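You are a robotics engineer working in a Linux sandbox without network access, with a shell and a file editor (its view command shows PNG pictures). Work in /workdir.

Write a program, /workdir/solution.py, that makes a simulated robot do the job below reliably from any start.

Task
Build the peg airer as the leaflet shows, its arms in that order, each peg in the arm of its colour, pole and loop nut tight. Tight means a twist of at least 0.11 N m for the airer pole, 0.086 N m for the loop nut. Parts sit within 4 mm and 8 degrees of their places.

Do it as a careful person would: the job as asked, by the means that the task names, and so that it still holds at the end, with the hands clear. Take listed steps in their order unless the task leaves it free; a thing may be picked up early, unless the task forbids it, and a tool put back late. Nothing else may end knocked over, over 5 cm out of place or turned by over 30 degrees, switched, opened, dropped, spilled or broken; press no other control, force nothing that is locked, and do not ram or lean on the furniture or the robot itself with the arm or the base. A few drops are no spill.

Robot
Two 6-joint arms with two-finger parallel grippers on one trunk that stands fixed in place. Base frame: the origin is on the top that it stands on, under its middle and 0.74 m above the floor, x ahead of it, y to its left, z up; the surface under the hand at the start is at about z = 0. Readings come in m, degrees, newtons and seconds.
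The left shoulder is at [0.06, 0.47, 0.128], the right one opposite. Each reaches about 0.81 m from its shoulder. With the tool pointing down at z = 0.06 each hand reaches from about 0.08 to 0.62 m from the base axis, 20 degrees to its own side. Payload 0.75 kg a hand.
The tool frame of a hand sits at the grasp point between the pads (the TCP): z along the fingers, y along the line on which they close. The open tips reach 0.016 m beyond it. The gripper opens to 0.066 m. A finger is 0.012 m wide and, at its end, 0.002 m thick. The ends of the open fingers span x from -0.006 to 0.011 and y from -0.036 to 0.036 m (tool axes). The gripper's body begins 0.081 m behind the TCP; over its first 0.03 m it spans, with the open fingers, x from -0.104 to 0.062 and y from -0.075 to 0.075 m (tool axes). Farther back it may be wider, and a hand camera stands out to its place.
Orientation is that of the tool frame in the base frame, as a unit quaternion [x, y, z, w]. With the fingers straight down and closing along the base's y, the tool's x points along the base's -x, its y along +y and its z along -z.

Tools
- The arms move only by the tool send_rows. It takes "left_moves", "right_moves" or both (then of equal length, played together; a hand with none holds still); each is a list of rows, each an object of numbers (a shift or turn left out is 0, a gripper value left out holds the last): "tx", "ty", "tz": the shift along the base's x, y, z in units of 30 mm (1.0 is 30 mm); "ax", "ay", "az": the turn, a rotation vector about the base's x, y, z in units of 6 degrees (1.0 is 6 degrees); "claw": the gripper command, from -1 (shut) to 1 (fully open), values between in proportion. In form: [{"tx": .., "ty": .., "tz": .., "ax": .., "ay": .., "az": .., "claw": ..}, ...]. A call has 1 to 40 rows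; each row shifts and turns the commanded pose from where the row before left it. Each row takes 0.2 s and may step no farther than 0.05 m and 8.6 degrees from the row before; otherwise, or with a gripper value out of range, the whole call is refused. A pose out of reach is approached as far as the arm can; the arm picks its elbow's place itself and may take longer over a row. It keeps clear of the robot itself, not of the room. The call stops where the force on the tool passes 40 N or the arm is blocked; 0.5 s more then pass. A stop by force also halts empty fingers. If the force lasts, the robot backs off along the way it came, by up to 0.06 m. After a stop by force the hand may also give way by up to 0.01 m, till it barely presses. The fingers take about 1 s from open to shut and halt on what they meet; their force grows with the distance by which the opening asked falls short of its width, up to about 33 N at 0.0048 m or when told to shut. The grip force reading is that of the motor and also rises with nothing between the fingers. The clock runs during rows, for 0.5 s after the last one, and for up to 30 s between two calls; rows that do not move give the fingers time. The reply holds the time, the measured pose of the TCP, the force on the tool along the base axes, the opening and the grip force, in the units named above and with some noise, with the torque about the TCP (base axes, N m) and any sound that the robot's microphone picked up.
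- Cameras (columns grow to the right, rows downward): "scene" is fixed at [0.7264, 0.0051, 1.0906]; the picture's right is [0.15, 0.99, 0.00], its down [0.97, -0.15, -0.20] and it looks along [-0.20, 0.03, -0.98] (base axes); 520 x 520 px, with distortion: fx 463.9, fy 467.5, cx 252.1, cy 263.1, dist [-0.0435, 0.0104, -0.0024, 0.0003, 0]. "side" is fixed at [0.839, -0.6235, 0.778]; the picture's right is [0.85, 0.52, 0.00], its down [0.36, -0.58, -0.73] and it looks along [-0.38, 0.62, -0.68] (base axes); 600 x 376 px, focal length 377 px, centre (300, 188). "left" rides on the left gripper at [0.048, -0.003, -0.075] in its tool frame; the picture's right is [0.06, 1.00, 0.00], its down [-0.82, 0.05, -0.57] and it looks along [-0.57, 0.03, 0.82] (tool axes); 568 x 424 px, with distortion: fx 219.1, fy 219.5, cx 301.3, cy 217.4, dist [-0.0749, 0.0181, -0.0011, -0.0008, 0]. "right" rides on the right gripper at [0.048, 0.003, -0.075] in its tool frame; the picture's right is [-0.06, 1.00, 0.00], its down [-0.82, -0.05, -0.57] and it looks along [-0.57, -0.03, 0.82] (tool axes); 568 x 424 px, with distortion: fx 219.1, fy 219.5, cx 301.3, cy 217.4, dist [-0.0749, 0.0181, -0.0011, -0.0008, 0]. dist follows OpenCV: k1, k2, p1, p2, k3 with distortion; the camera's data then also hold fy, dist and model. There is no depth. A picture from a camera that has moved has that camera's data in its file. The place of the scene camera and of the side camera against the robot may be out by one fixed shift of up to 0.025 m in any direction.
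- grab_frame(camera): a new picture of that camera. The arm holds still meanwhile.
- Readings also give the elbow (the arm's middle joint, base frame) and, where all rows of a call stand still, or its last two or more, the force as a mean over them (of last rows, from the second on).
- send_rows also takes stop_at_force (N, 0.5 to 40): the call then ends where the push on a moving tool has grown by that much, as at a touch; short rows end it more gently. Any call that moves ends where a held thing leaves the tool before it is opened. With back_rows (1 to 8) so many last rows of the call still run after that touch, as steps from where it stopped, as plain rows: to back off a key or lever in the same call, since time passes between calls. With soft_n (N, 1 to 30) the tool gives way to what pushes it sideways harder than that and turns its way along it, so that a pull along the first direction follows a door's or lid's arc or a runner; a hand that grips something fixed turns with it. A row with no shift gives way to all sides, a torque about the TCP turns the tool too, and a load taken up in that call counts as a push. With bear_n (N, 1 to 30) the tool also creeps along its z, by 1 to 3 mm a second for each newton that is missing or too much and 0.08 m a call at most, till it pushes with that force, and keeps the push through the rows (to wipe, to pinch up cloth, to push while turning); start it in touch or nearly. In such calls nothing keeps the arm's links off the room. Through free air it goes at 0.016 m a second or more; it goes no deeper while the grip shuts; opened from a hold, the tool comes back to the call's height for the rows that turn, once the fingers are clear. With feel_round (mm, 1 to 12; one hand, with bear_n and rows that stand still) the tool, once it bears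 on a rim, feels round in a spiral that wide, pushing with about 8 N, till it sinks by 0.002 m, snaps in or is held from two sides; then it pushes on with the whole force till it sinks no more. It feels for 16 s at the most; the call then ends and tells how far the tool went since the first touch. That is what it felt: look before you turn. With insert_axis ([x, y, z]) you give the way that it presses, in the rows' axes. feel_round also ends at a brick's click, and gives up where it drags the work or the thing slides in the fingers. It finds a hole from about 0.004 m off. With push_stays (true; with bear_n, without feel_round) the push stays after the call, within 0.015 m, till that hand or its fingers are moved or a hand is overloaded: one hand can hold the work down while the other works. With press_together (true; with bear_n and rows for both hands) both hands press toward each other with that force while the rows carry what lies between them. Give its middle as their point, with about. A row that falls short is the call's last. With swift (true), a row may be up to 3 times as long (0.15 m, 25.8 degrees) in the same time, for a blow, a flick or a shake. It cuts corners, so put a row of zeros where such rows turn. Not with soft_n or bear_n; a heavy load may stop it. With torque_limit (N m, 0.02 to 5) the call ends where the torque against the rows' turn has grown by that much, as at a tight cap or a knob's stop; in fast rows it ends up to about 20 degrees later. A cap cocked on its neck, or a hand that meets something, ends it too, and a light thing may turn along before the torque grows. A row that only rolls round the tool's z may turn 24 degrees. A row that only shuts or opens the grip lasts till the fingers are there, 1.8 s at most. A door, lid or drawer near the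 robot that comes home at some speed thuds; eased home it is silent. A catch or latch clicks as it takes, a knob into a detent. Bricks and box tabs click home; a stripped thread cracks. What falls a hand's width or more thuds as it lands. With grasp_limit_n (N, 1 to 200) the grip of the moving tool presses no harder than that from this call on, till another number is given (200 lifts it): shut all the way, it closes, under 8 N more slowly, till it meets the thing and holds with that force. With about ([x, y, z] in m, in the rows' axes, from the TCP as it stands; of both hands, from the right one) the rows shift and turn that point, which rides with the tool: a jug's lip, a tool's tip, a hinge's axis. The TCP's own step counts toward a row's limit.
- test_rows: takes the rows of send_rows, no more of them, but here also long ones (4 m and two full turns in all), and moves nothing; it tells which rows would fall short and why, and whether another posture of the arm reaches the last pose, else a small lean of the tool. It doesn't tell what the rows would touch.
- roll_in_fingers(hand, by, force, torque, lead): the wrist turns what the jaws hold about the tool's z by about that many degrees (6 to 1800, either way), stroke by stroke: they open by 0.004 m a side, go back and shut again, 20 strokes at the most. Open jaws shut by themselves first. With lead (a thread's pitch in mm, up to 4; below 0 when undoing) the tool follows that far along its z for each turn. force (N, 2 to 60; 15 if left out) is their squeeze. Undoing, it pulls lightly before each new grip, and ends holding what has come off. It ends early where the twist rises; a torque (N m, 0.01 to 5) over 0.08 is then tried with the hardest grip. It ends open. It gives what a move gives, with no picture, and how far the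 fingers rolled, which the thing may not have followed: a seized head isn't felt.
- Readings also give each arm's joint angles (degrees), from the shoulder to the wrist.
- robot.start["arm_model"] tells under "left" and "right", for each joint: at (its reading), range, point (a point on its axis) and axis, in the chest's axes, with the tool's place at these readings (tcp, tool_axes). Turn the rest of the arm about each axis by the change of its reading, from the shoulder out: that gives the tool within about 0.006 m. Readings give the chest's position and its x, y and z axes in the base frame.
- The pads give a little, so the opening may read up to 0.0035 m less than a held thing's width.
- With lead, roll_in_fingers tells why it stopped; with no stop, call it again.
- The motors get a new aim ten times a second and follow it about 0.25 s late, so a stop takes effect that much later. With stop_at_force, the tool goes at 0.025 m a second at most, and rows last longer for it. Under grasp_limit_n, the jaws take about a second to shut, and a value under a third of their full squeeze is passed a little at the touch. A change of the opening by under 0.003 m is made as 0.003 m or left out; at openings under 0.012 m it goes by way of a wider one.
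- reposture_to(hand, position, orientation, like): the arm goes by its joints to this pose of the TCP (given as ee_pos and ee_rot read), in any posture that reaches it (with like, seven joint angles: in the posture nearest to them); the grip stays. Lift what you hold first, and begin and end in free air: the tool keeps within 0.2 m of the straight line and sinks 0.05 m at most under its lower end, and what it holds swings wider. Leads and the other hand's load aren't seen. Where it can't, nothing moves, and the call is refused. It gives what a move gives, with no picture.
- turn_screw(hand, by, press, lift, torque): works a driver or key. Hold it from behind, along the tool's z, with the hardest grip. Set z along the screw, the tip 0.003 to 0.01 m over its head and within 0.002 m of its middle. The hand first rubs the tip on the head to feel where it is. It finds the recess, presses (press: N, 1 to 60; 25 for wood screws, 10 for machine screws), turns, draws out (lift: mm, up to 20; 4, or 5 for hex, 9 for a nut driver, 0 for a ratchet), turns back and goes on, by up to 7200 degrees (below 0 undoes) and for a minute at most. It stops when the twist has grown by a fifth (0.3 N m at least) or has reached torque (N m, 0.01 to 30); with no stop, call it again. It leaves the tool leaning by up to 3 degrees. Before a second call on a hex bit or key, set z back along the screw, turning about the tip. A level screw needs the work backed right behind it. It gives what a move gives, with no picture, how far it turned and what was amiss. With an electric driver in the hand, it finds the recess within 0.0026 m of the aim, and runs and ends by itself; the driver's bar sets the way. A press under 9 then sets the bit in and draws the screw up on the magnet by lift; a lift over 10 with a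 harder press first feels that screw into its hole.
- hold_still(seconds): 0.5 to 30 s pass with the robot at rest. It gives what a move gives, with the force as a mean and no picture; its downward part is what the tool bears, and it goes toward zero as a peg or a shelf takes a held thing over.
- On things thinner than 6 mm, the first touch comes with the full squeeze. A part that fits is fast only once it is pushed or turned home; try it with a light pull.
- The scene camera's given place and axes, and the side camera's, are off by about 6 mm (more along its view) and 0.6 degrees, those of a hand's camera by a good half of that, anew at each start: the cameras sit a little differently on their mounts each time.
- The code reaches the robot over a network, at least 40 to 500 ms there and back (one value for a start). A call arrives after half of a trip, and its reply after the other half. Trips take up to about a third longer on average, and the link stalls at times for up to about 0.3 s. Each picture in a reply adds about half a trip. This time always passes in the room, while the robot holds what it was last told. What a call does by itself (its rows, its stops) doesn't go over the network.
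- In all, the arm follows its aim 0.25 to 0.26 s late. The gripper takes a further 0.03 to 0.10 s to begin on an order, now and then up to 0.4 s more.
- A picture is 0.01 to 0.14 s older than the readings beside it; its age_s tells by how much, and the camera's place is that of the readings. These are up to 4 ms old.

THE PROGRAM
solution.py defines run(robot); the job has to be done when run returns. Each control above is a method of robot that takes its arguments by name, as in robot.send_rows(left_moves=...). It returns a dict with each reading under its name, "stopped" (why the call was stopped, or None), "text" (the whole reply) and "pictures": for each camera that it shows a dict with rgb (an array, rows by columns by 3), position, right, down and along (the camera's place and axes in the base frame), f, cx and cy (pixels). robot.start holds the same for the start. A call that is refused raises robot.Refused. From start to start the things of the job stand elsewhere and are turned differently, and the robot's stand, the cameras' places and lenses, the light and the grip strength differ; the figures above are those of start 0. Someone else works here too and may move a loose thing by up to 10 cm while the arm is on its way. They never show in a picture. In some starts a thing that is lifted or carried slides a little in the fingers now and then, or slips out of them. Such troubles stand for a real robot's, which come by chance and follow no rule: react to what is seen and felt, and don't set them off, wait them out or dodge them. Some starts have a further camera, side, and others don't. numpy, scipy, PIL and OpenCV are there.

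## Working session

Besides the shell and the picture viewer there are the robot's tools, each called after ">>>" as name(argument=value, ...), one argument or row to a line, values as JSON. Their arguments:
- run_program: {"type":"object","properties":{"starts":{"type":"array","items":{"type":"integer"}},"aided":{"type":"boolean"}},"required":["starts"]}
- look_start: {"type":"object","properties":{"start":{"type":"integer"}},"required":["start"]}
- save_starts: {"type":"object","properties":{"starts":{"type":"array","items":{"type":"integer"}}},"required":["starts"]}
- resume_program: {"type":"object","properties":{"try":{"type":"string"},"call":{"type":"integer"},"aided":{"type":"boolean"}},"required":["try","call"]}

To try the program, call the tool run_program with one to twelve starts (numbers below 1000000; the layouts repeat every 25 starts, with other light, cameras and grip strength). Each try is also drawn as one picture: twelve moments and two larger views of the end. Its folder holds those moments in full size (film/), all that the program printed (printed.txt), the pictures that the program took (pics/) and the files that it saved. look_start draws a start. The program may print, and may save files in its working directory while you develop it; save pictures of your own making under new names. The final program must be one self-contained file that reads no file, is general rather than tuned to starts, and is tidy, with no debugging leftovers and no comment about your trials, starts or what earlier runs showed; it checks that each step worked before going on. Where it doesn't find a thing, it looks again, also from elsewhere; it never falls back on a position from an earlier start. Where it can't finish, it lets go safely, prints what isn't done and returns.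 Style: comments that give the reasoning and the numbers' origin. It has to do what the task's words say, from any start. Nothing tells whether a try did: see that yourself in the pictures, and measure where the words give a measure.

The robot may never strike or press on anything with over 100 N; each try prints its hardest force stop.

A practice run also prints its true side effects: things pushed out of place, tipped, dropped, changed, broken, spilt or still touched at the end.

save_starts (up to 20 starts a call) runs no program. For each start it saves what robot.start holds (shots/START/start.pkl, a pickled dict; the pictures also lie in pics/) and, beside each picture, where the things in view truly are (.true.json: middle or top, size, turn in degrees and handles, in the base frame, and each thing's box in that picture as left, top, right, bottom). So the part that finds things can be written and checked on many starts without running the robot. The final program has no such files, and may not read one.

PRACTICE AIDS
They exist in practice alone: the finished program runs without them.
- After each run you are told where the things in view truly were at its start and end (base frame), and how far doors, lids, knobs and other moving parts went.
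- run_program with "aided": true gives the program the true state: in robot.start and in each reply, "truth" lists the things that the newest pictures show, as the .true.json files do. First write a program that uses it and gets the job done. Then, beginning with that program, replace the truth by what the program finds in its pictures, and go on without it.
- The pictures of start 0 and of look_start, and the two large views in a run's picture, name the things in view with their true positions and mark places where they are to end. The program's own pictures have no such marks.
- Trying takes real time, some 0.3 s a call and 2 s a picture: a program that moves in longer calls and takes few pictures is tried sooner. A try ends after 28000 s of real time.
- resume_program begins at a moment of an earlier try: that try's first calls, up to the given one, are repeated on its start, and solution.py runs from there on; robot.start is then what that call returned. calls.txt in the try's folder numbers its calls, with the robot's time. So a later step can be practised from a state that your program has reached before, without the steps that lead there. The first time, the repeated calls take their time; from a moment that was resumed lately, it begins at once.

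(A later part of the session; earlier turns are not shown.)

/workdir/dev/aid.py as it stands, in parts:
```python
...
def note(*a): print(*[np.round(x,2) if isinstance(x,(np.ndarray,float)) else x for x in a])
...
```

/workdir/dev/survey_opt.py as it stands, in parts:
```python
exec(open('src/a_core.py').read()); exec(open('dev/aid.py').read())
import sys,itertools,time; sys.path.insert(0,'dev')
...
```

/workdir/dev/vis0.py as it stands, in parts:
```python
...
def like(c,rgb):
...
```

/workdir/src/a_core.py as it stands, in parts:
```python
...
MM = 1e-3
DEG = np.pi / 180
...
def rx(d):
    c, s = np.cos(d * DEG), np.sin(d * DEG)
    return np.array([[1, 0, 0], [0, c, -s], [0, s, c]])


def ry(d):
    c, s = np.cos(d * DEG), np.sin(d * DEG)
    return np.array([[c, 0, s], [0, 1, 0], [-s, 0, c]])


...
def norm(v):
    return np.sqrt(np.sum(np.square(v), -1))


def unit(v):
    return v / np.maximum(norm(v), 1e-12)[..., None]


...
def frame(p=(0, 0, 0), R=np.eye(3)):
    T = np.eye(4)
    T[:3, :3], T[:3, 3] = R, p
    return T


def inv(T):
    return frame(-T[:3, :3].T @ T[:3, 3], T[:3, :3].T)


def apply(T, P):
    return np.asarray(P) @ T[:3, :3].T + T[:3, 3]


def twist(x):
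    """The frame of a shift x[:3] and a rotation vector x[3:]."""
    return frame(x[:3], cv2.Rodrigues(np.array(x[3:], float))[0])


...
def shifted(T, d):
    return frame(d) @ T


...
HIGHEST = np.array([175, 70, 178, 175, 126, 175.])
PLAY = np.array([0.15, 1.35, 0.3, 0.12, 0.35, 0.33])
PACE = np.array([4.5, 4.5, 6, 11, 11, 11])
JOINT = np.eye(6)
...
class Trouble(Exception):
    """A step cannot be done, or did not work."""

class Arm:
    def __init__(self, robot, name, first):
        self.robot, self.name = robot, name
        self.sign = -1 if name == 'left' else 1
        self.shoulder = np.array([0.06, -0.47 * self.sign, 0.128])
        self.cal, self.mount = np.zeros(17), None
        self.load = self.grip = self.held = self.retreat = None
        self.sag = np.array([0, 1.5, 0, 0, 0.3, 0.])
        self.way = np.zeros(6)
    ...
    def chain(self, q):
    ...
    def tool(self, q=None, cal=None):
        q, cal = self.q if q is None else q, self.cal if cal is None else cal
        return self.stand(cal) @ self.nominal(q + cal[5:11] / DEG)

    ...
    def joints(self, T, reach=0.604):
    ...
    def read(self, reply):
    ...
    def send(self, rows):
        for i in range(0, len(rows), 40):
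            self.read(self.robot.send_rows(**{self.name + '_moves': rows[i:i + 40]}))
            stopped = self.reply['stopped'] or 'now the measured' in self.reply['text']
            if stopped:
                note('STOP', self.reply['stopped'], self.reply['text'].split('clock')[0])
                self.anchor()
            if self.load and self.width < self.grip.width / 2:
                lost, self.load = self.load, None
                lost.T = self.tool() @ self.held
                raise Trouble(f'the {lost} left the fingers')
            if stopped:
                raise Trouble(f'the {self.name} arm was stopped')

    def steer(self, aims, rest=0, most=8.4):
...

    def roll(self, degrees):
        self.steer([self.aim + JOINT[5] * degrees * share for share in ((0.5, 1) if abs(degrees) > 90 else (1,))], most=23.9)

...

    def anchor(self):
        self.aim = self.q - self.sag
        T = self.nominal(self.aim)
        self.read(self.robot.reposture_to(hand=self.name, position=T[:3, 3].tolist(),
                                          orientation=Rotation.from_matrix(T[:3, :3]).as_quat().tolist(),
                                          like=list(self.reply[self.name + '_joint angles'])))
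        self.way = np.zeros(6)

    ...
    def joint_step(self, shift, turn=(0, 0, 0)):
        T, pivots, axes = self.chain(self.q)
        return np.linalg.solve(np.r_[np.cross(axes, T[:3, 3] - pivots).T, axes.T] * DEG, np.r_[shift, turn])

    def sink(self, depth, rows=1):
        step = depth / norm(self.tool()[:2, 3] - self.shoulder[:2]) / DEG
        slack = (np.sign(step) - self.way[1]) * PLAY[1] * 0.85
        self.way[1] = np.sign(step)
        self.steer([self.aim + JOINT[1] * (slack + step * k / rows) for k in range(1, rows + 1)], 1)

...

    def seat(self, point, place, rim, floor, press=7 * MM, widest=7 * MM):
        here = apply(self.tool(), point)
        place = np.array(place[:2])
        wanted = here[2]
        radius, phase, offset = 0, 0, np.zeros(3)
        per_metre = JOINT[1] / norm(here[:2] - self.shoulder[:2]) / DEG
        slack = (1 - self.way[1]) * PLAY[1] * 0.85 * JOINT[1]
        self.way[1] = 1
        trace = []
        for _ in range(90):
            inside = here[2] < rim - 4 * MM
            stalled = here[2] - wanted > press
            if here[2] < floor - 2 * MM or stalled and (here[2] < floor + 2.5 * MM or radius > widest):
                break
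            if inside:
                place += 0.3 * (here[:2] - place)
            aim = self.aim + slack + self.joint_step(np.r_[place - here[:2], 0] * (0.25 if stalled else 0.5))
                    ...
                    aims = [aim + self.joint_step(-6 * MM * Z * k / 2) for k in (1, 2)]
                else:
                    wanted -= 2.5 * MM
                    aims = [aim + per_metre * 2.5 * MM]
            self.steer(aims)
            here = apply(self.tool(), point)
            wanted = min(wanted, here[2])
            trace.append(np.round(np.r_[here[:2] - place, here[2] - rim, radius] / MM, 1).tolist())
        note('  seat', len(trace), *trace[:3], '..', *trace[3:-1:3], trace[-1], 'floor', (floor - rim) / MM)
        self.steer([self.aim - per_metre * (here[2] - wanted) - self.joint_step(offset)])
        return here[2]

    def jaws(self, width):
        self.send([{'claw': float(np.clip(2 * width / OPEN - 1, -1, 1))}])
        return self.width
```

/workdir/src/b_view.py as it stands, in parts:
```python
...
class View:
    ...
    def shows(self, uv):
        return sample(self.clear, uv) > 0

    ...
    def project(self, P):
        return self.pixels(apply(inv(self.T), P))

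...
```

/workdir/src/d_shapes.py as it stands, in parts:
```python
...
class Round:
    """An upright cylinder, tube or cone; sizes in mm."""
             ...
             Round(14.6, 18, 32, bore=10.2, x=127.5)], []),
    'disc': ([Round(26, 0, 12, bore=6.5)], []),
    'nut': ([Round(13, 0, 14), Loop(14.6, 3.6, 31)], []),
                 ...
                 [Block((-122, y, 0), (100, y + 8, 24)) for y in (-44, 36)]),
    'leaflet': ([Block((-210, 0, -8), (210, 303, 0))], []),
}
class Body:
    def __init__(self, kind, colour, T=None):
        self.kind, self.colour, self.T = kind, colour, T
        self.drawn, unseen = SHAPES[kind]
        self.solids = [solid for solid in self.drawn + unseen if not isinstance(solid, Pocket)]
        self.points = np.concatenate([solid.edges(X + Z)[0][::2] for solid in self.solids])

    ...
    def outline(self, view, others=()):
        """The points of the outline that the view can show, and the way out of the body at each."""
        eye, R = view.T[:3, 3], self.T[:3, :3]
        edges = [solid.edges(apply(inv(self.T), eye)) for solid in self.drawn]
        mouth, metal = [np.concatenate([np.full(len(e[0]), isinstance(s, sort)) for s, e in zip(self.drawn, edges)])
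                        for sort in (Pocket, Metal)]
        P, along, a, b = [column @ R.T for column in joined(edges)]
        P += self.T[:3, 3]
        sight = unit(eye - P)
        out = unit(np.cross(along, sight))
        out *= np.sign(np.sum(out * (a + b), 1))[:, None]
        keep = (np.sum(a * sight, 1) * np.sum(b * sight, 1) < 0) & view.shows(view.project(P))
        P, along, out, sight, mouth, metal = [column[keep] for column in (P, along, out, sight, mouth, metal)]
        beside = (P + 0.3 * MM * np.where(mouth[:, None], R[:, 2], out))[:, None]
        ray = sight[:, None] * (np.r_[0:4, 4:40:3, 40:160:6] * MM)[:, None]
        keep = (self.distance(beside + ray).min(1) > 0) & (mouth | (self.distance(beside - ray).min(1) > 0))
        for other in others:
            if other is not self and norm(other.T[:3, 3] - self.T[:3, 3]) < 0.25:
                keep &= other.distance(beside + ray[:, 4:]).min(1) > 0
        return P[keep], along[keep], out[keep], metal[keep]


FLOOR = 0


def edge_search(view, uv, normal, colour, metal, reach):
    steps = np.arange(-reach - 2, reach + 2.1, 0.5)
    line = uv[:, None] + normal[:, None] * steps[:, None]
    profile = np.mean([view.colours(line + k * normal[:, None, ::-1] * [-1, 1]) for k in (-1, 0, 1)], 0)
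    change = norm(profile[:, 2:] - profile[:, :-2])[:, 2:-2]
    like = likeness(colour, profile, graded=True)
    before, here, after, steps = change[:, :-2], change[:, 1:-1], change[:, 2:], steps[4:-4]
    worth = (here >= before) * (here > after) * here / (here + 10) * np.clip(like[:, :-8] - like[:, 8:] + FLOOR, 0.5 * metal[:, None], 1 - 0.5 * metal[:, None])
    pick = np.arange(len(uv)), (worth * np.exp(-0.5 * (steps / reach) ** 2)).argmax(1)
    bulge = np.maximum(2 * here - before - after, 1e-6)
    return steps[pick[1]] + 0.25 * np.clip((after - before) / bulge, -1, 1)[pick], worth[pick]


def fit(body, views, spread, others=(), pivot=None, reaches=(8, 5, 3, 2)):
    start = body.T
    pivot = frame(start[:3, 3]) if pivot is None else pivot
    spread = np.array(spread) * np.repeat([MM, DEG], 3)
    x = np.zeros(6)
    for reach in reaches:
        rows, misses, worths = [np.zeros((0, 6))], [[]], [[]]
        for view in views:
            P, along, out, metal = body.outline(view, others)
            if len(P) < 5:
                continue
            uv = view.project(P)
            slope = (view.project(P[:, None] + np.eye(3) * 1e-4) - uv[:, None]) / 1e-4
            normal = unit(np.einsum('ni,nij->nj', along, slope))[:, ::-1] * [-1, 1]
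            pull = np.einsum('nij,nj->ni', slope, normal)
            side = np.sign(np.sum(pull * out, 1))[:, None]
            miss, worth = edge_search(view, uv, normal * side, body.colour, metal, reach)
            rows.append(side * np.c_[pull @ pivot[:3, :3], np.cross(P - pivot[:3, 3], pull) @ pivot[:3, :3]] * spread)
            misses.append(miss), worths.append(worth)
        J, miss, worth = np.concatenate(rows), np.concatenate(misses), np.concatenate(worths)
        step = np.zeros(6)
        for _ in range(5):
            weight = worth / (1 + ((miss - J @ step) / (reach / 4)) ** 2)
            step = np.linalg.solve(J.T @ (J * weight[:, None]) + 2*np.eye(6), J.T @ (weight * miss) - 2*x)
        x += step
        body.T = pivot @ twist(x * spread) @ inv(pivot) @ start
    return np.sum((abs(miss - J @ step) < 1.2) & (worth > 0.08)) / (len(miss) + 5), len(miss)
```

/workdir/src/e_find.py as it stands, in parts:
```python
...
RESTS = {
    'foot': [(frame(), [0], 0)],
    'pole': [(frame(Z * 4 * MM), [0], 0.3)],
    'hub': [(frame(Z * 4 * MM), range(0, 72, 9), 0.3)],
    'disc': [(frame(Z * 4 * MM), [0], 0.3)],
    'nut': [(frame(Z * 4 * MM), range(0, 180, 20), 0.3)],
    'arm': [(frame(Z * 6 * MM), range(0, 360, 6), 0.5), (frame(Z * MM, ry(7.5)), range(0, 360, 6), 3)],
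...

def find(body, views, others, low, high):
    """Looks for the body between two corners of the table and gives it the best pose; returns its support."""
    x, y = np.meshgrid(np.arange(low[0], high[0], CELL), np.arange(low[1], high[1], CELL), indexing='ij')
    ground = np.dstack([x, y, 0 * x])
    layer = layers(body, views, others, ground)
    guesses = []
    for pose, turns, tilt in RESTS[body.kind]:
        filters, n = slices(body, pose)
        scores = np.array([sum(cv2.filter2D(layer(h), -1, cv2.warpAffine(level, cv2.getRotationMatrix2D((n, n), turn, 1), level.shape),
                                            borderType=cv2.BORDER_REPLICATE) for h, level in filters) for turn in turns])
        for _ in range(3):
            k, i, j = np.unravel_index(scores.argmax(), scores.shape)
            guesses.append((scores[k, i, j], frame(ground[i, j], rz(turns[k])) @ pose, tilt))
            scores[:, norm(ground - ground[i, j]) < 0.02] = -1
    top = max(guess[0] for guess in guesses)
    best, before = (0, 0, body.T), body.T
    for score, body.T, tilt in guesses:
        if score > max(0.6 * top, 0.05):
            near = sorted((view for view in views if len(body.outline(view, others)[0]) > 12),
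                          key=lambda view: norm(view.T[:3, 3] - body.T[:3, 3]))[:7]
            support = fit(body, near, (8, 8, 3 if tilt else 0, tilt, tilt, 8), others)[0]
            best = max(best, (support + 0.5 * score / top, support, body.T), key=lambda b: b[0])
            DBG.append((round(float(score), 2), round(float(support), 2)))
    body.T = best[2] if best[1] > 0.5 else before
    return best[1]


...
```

```bash
cd /workdir && cp -r src src_v1 && python3 - <<'E'
import re
def sub(f,a,b,n=1):
    s=open(f).read(); assert s.count(a)>=1,(f,a); open(f,'w').write(s.replace(a,b) if n==0 else s.replace(a,b,n))
def cut(f,a,b,new):
    s=open(f).read(); i=s.index(a); j=s.index(b,i) if b else len(s); open(f,'w').write(s[:i]+new+s[j:])
open('dev/ed.py','w').write('''def sub(f,a,b,n=1):
    f='/workdir/'+f; s=open(f).read(); assert s.count(a)>=1,(f,a); open(f,'w').write(s.replace(a,b) if n==0 else s.replace(a,b,n))
def cut(f,a,b,new):
    f='/workdir/'+f; s=open(f).read(); i=s.index(a); j=s.index(b,i) if b else len(s); open(f,'w').write(s[:i]+new+s[j:])
A,B,C,D,E,F,G=['src/'+n+'.py' for n in ('a_core','b_view','c_calib','d_shapes','e_find','f_plan','g_job')]
''')
A='src/a_core.py'
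sub(A,"PLAY = np.array([0.15, 1.35, 0.3, 0.12, 0.35, 0.33])","PLAY = np.array([0.15, 1.3, 0.3, 0.12, 0.35, 0.33])\nSTIFFNESS = np.array([80, 80, 80, 40, 40, 40]) * DEG")
sub(A,'''class Arm:''','''def burden(q):
    """The factor on each joint's play and sag: the shoulder's grow with the moment of the arm's weight."""
    moment = 1.8 * np.sin((q[1] + 11) * DEG) + np.sin((q[1] + q[2]) * DEG)
    return np.array([1, (abs(moment) + 0.5) / 2.8, 1, 1, 1, 1])


class Arm:''')
sub(A,"                lost.T = self.tool() @ self.held\n","                lost.T, lost.strayed = self.tool() @ self.held, True\n")
cut(A,"    def roll(self","    def anchor",'''    def roll(self, degrees, depth=0):
        aim = self.aim + self.lowering(depth) if depth else self.aim
        self.steer([aim + JOINT[5] * degrees * share for share in ((0.5, 1) if abs(degrees) > 90 else (1,))], most=23.9)

    def aims(self, path):
        aims, before = [], self.q
        for q in path:
            self.way = np.clip(self.way + (q - before) / 0.1, -1, 1)
            aims.append(q + (self.way * PLAY - self.sag) * burden(q))
            before = q
        return aims

    def follow(self, path):
        self.steer(self.aims(path), 2)
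        self.sag += 0.7 * np.clip(self.q - path[-1], -1.5, 1.5) * burden(self.q)

''')
sub(A,"self.aim = self.q - self.sag\n","self.aim = self.q - self.sag * burden(self.q)\n")
cut(A,"    def sink(self","    def seat(",'''    def lowering(self, depth):
        step = depth / norm(self.tool()[:2, 3] - self.shoulder[:2]) / DEG
        slack = (np.sign(step) - self.way[1]) * PLAY * burden(self.q) * 0.85
        self.way[1] = np.sign(step)
        return JOINT[1] * (slack + step)

    def sink(self, depth):
        self.steer([self.aim + self.lowering(depth)], 1)

    def settle(self, point, place, across=1.1 * MM, height=2 * MM):
        idle = np.zeros(3)
        for k in range(12):
            here = apply(self.tool(), point)
            miss, patience = place - here, max(1, k / 3)
            if abs(miss[2]) > height * np.sqrt(patience):
                step = 0.7 * miss * Z
                self.sink(-step[2])
            elif norm(miss[:2]) > across * patience:
                step = 0.7 * miss * [1, 1, 0]
                self.steer([self.aim + self.joint_step(step)], 1)
            else:
                break
            idle += step - (apply(self.tool(), point) - here)
            if norm(idle) > 0.025:
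                raise Trouble(f'the {self.name} hand is held up')
        note('  settle', k, (apply(self.tool(), point) - place) / MM)

''')
sub(A,'''        slack = (1 - self.way[1]) * PLAY[1] * 0.85 * JOINT[1]
        self.way[1] = 1
''','''        slack = self.lowering(0.1 * MM)
''')
sub(A,"*trace[:3], '..', *trace[3:-1:3], trace[-1]","[t[2] for t in trace[::2]], trace[-1]")
sub(A,"    def jaws(self",'''    def press(self, point, force, home):
        start = self.tool()
        top = before = apply(start, point)[2]
        rock = JOINT[5] * 2.5 / max(norm(start[:2, 2]), 0.25)

        def aim_at(height):
            q = self.joints(shifted(start, (height - top) * Z))
            if q is None:
                raise Trouble(f'the {self.name} arm cannot press there')
            aim = self.aims([q])[0] - JOINT[1] * self.way * PLAY * burden(q)
            self.way[1] = 0
            return aim

        trace = []
        for share in (0.5, 0.75, 1, 1, 1, 1, 1):
            _, pivots, axes = self.chain(self.q)
            aim = aim_at(before - MM) + np.cross(axes, apply(self.tool(), point) - pivots) @ force * share / STIFFNESS
            self.steer([(self.aim + aim) / 2, aim + rock, aim + rock, aim - rock, aim - rock, aim])
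            height = apply(self.tool(), point)[2]
            trace.append(np.round(np.r_[(apply(self.tool(), point) - apply(start, point))[:2], height - home] / MM, 1).tolist())
            if height < home - 1.1 * MM * norm(force) or share == 1 and height > before - MM:
                break
            before = height
        note('  press', self.q.round(), (top - home) / MM, *trace)
        self.steer(np.linspace(self.aim, aim_at(home - MM), 4)[1:], 1)

    def jaws(self''')
D='src/d_shapes.py'
sub(D,"Round(26, 0, 12, bore=6.5)","Round(26.3, 0, 12)")
sub(D,"FLOOR = 0\n\n\n","")
sub(D,"    worth = (here >= before) * (here > after) * here / (here + 10) * np.clip(like[:, :-8] - like[:, 8:] + FLOOR, 0.5 * metal[:, None], 1 - 0.5 * metal[:, None])",
"    fading = np.where(metal[:, None], 0.5, np.clip(like[:, :-8] - like[:, 8:], 0, 1))\n    worth = (here >= before) * (here > after) * here / (here + 10) * fading")
sub(D,"        self.kind, self.colour, self.T = kind, colour, T\n","        self.kind, self.colour, self.T, self.strayed = kind, colour, T, False\n")
sub(D," & view.shows(view.project(P))\n"," & view.shows(view.project(P))\n        keep &= ~metal | (norm(eye - P) < 0.09)\n")
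sub(D,"    'leaflet': (","    'canopy': ([Round(165, 134, 160), Round(157, 83, 134, bore=143), Round(68, 0, 20), Round(20, 20, 210)], []),\n    'leaflet': (")
cut(D,"def fit(",None,'''def fit(bodies, views, spread, others=(), pivot=None, reaches=(8, 5, 3, 2)):
    starts = [body.T for body in bodies]
    pivot = frame(starts[0][:3, 3]) if pivot is None else pivot
    spread = np.array(spread) * np.repeat([MM, DEG], 3)
    x = np.zeros(6)
    for reach in reaches:
        rows, misses, worths = [np.zeros((0, 6))], [[]], [[]]
        for body, view in itertools.product(bodies, views):
            P, along, out, metal = body.outline(view, others)
            if len(P) < 5:
                continue
            uv = view.project(P)
            slope = (view.project(P[:, None] + np.eye(3) * 1e-4) - uv[:, None]) / 1e-4
            normal = unit(np.einsum('ni,nij->nj', along, slope))[:, ::-1] * [-1, 1]
            pull = np.einsum('nij,nj->ni', slope, normal)
            side = np.sign(np.sum(pull * out, 1))[:, None]
            miss, worth = edge_search(view, uv, normal * side, body.colour, metal, reach)
            rows.append(side * np.c_[pull @ pivot[:3, :3], np.cross(P - pivot[:3, 3], pull) @ pivot[:3, :3]] * spread)
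            misses.append(miss)
            worths.append(worth)
        J, miss, worth = np.concatenate(rows), np.concatenate(misses), np.concatenate(worths)
        step = np.zeros(6)
        for _ in range(5):
            weight = worth / (1 + ((miss - J @ step) / (reach / 4)) ** 2)
            step = np.linalg.solve(J.T @ (J * weight[:, None]) + 2 * np.eye(6), J.T @ (weight * miss) - 2 * x)
        x += step
        for body, start in zip(bodies, starts):
            body.T = pivot @ twist(x * spread) @ inv(pivot) @ start
    ST['n'] = len(miss)
    return np.sum((abs(miss - J @ step) < 1.2) & (worth > 0.08)) / (len(miss) + 5)
''')
E_='src/e_find.py'
sub(E_,"fit(body, near, (8, 8, 3 if tilt else 0, tilt, tilt, 8), others)[0]","fit([body], near, (8, 8, 3 if tilt else 0, tilt, tilt, 8), others)")
sub(E_,"    'pole': [(frame(Z * 4 * MM), [0], 0.3)],","    'pole': [(frame(Z * 4 * MM), [0], 0.3), (frame(Z * 14 * MM, ry(90)), range(0, 360, 8), 3)],")
sub(E_,"    'nut': [(frame(Z * 4 * MM), range(0, 180, 20), 0.3)],","    'nut': [(frame(Z * 4 * MM), range(0, 180, 20), 0.3), (frame(Z * 17 * MM, rx(98)), range(0, 360, 15), 8)],")
sub(E_,"def find(body, views, others, low, high):","def find(body, views, others, low, high, rests):")
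sub(E_,"in RESTS[body.kind]:","in rests:")
E
cat dev/aid.py | head -12; cat dev/ev_close.py dev/ev_find.py
```

```text
import pickle
np.set_printoptions(precision=4, suppress=True, linewidth=200)
def note(*a): print(*[np.round(x,2) if isinstance(x,(np.ndarray,float)) else x for x in a])
CAL0={'left':[-6.86,-1.55,0.01,0.17,-0.47,-0.33,0.88,-0.68,1.27,-1.1,0.58,-0.1,1.87,-1.36,-0.08,0.08,0.08],'right':[-2.08,2.07,-0.33,-0.11,-0.23,1.43,0.17,-0.05,-4.28,-0.58,4.66,3.03,0.86,-4.91,-0.03,0.29,0.25]}
def arms(robot,anchor=(1,1)):
    first=robot.hold_still(seconds=0.5); A=[Arm(robot,n,first) for n in ('left','right')]
    for a,k in zip(A,anchor):
        a.cal=np.array(CAL0[a.name])*np.r_[[MM]*3,[DEG]*8,[MM]*3,[DEG]*3]
        if k: a.anchor()
        else: a.aim=a.q-a.sag
    return A
exec(open('/workdir/dev/replay.py').read())
def job(run):
    global FLOOR
    V=views_of(run); G=truth_frame(run,V); out=[]; rng=np.random.default_rng(0); T={}
    for v in V[1:]:
        T.update(v.truth)
        if v.k<25 or v.width<.06: continue
        B={n:true_body(t,G) for n,t in T.items() if t['tilt']<3}; B={n:b for n,b in B.items() if b}
        for n,b in B.items():
            if n in v.truth and b.distance(v.arm.tool(v.q)[:3,3])<.1 and len(b.outline(v,B.values())[0])>20 and rng.random()<(.25 if b.kind=='arm' else 1):
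                T0=b.T; d=rng.normal(size=3)*[2,2,0]*MM; far=rz(rng.uniform(0,360))@X*rng.uniform(.03,.08); row=[]
                for FLOOR in (0,.1,.2):
                    b.T=shifted(T0,d); s=fit(b,[v],(4,4,.5,.3,.3,3),B.values(),None,(14,8,5,3,2))[0]; e=norm((apply(b.T,MID[b.kind])-apply(T0,MID[b.kind]))[:2])/MM
                    b.T=shifted(T0,far); s2=fit(b,[v],(4,4,.5,.3,.3,3),B.values(),None,(14,8,5,3,2))[0]
                    row.append((s,e,s2 if apart(b.T,T0)[0]>.005 else 0))
                b.T=T0; out.append((b.kind,row))
    return out
O=sum(pmap(job,full_runs()),[])
for k in MID:
    R=np.array([r for kk,r in O if kk==k])
    print(k,len(R),*[f"| sup {np.percentile(R[:,i,0],[0,5,50]).round(2)} err {np.percentile(R[:,i,1],[50,95]).round(1)} false {np.percentile(R[:,i,2],[90,100]).round(2)}" for i in range(3)])
exec(open('/workdir/dev/off.py').read())
MID={'arm':(.068,0,.016),'peg':(0,0,.038),'foot':(0,0,.016),'hub':(0,0,.0185),'disc':(0,0,.006),'nut':(0,0,.025),'pole':(0,0,.076),'parts tray':(0,0,.037),'arm tray':(0,0,.012)}
def job(run):
    global note
    out=[]; note=lambda *a:out.append(' '.join(str(np.round(x,2)) if not isinstance(x,(str,tuple)) else ''.join(y[0] for y in x) for x in a))
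    A,V,T,P=cached(run); G,F=pickle.load(open(f'cache/{run}.fit','rb')); t0=time.time()
    lf,order=read_leaflet(P,V); W=[lf]; 
    if 'airer leaflet' in T: out.append(str(((apply(inv(G)@lf.T,[0,.153,0])-T['airer leaflet']['centre'])/MM).round()))
    L=[v for v in V if v.arm.name=='left']; R=[v for v in V if v.arm.name=='right']
    todo=[('foot','slate',V,(.25,-.25),(.7,.25)),('parts tray','grey',L,(.25,.05),(.78,.6)),('arm tray','grey',R,(.25,-.65),(.78,0))]+[(k,c,L,None,None) for k,c in (('hub','white'),('pole','white'),('nut','white'),('disc','slate'))]+[('arm',c,R,(.28,-.58),(.7,-.08)) for c in COLOURS]+[('peg',c,L,(.22,0),(.76,.62)) for c in COLOURS]
    ss=[]
    for k,c,vs,lo,hi in todo:
        if lo is None and len(W)<4: continue
        if lo is None: lo,hi=W[2].T[:2,3]-.16,W[2].T[:2,3]+.16
        b=Body(k,c); DBG.clear(); s=find(b,vs,W,lo,hi); ss.append(int(s*100))
        if b.T is None: out.append(f'\n  MISSING {b} {DBG}'); continue
        W.append(b); t=[t for n,t in T.items() if n.endswith(k) and (c not in COLOURS or c in n)][0]
        e=(apply(inv(G)@b.T,MID[k])-t['centre'])/MM; tilt=np.arccos(b.T[2,2])/DEG; dy=wrap(bearing((inv(G)@b.T)[:3,0])-t['yaw']+{'hub':18,'parts tray':90,'arm tray':90}.get(k,0),{'hub':72,'nut':180,'arm':360,'parts tray':360,'arm tray':360}.get(k,1e-9))
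        if norm(e)>2.8 or abs(tilt-t['tilt'])>2.5 or abs(dy)>2 or s<.6: out.append(f'\n  {b} {e.round(1)} tilt {tilt:.0f}/{t["tilt"]} dy {dy:.1f} {DBG}')
    pickle.dump([(b.kind,b.colour,b.T) for b in W],open(f'cache/{run}.world','wb'))
    return f'{run[9:]} t{time.time()-t0:.0f} min {min(ss)} '+' '.join(out)
print('\n'.join(pmap(job,survey_runs())))
```

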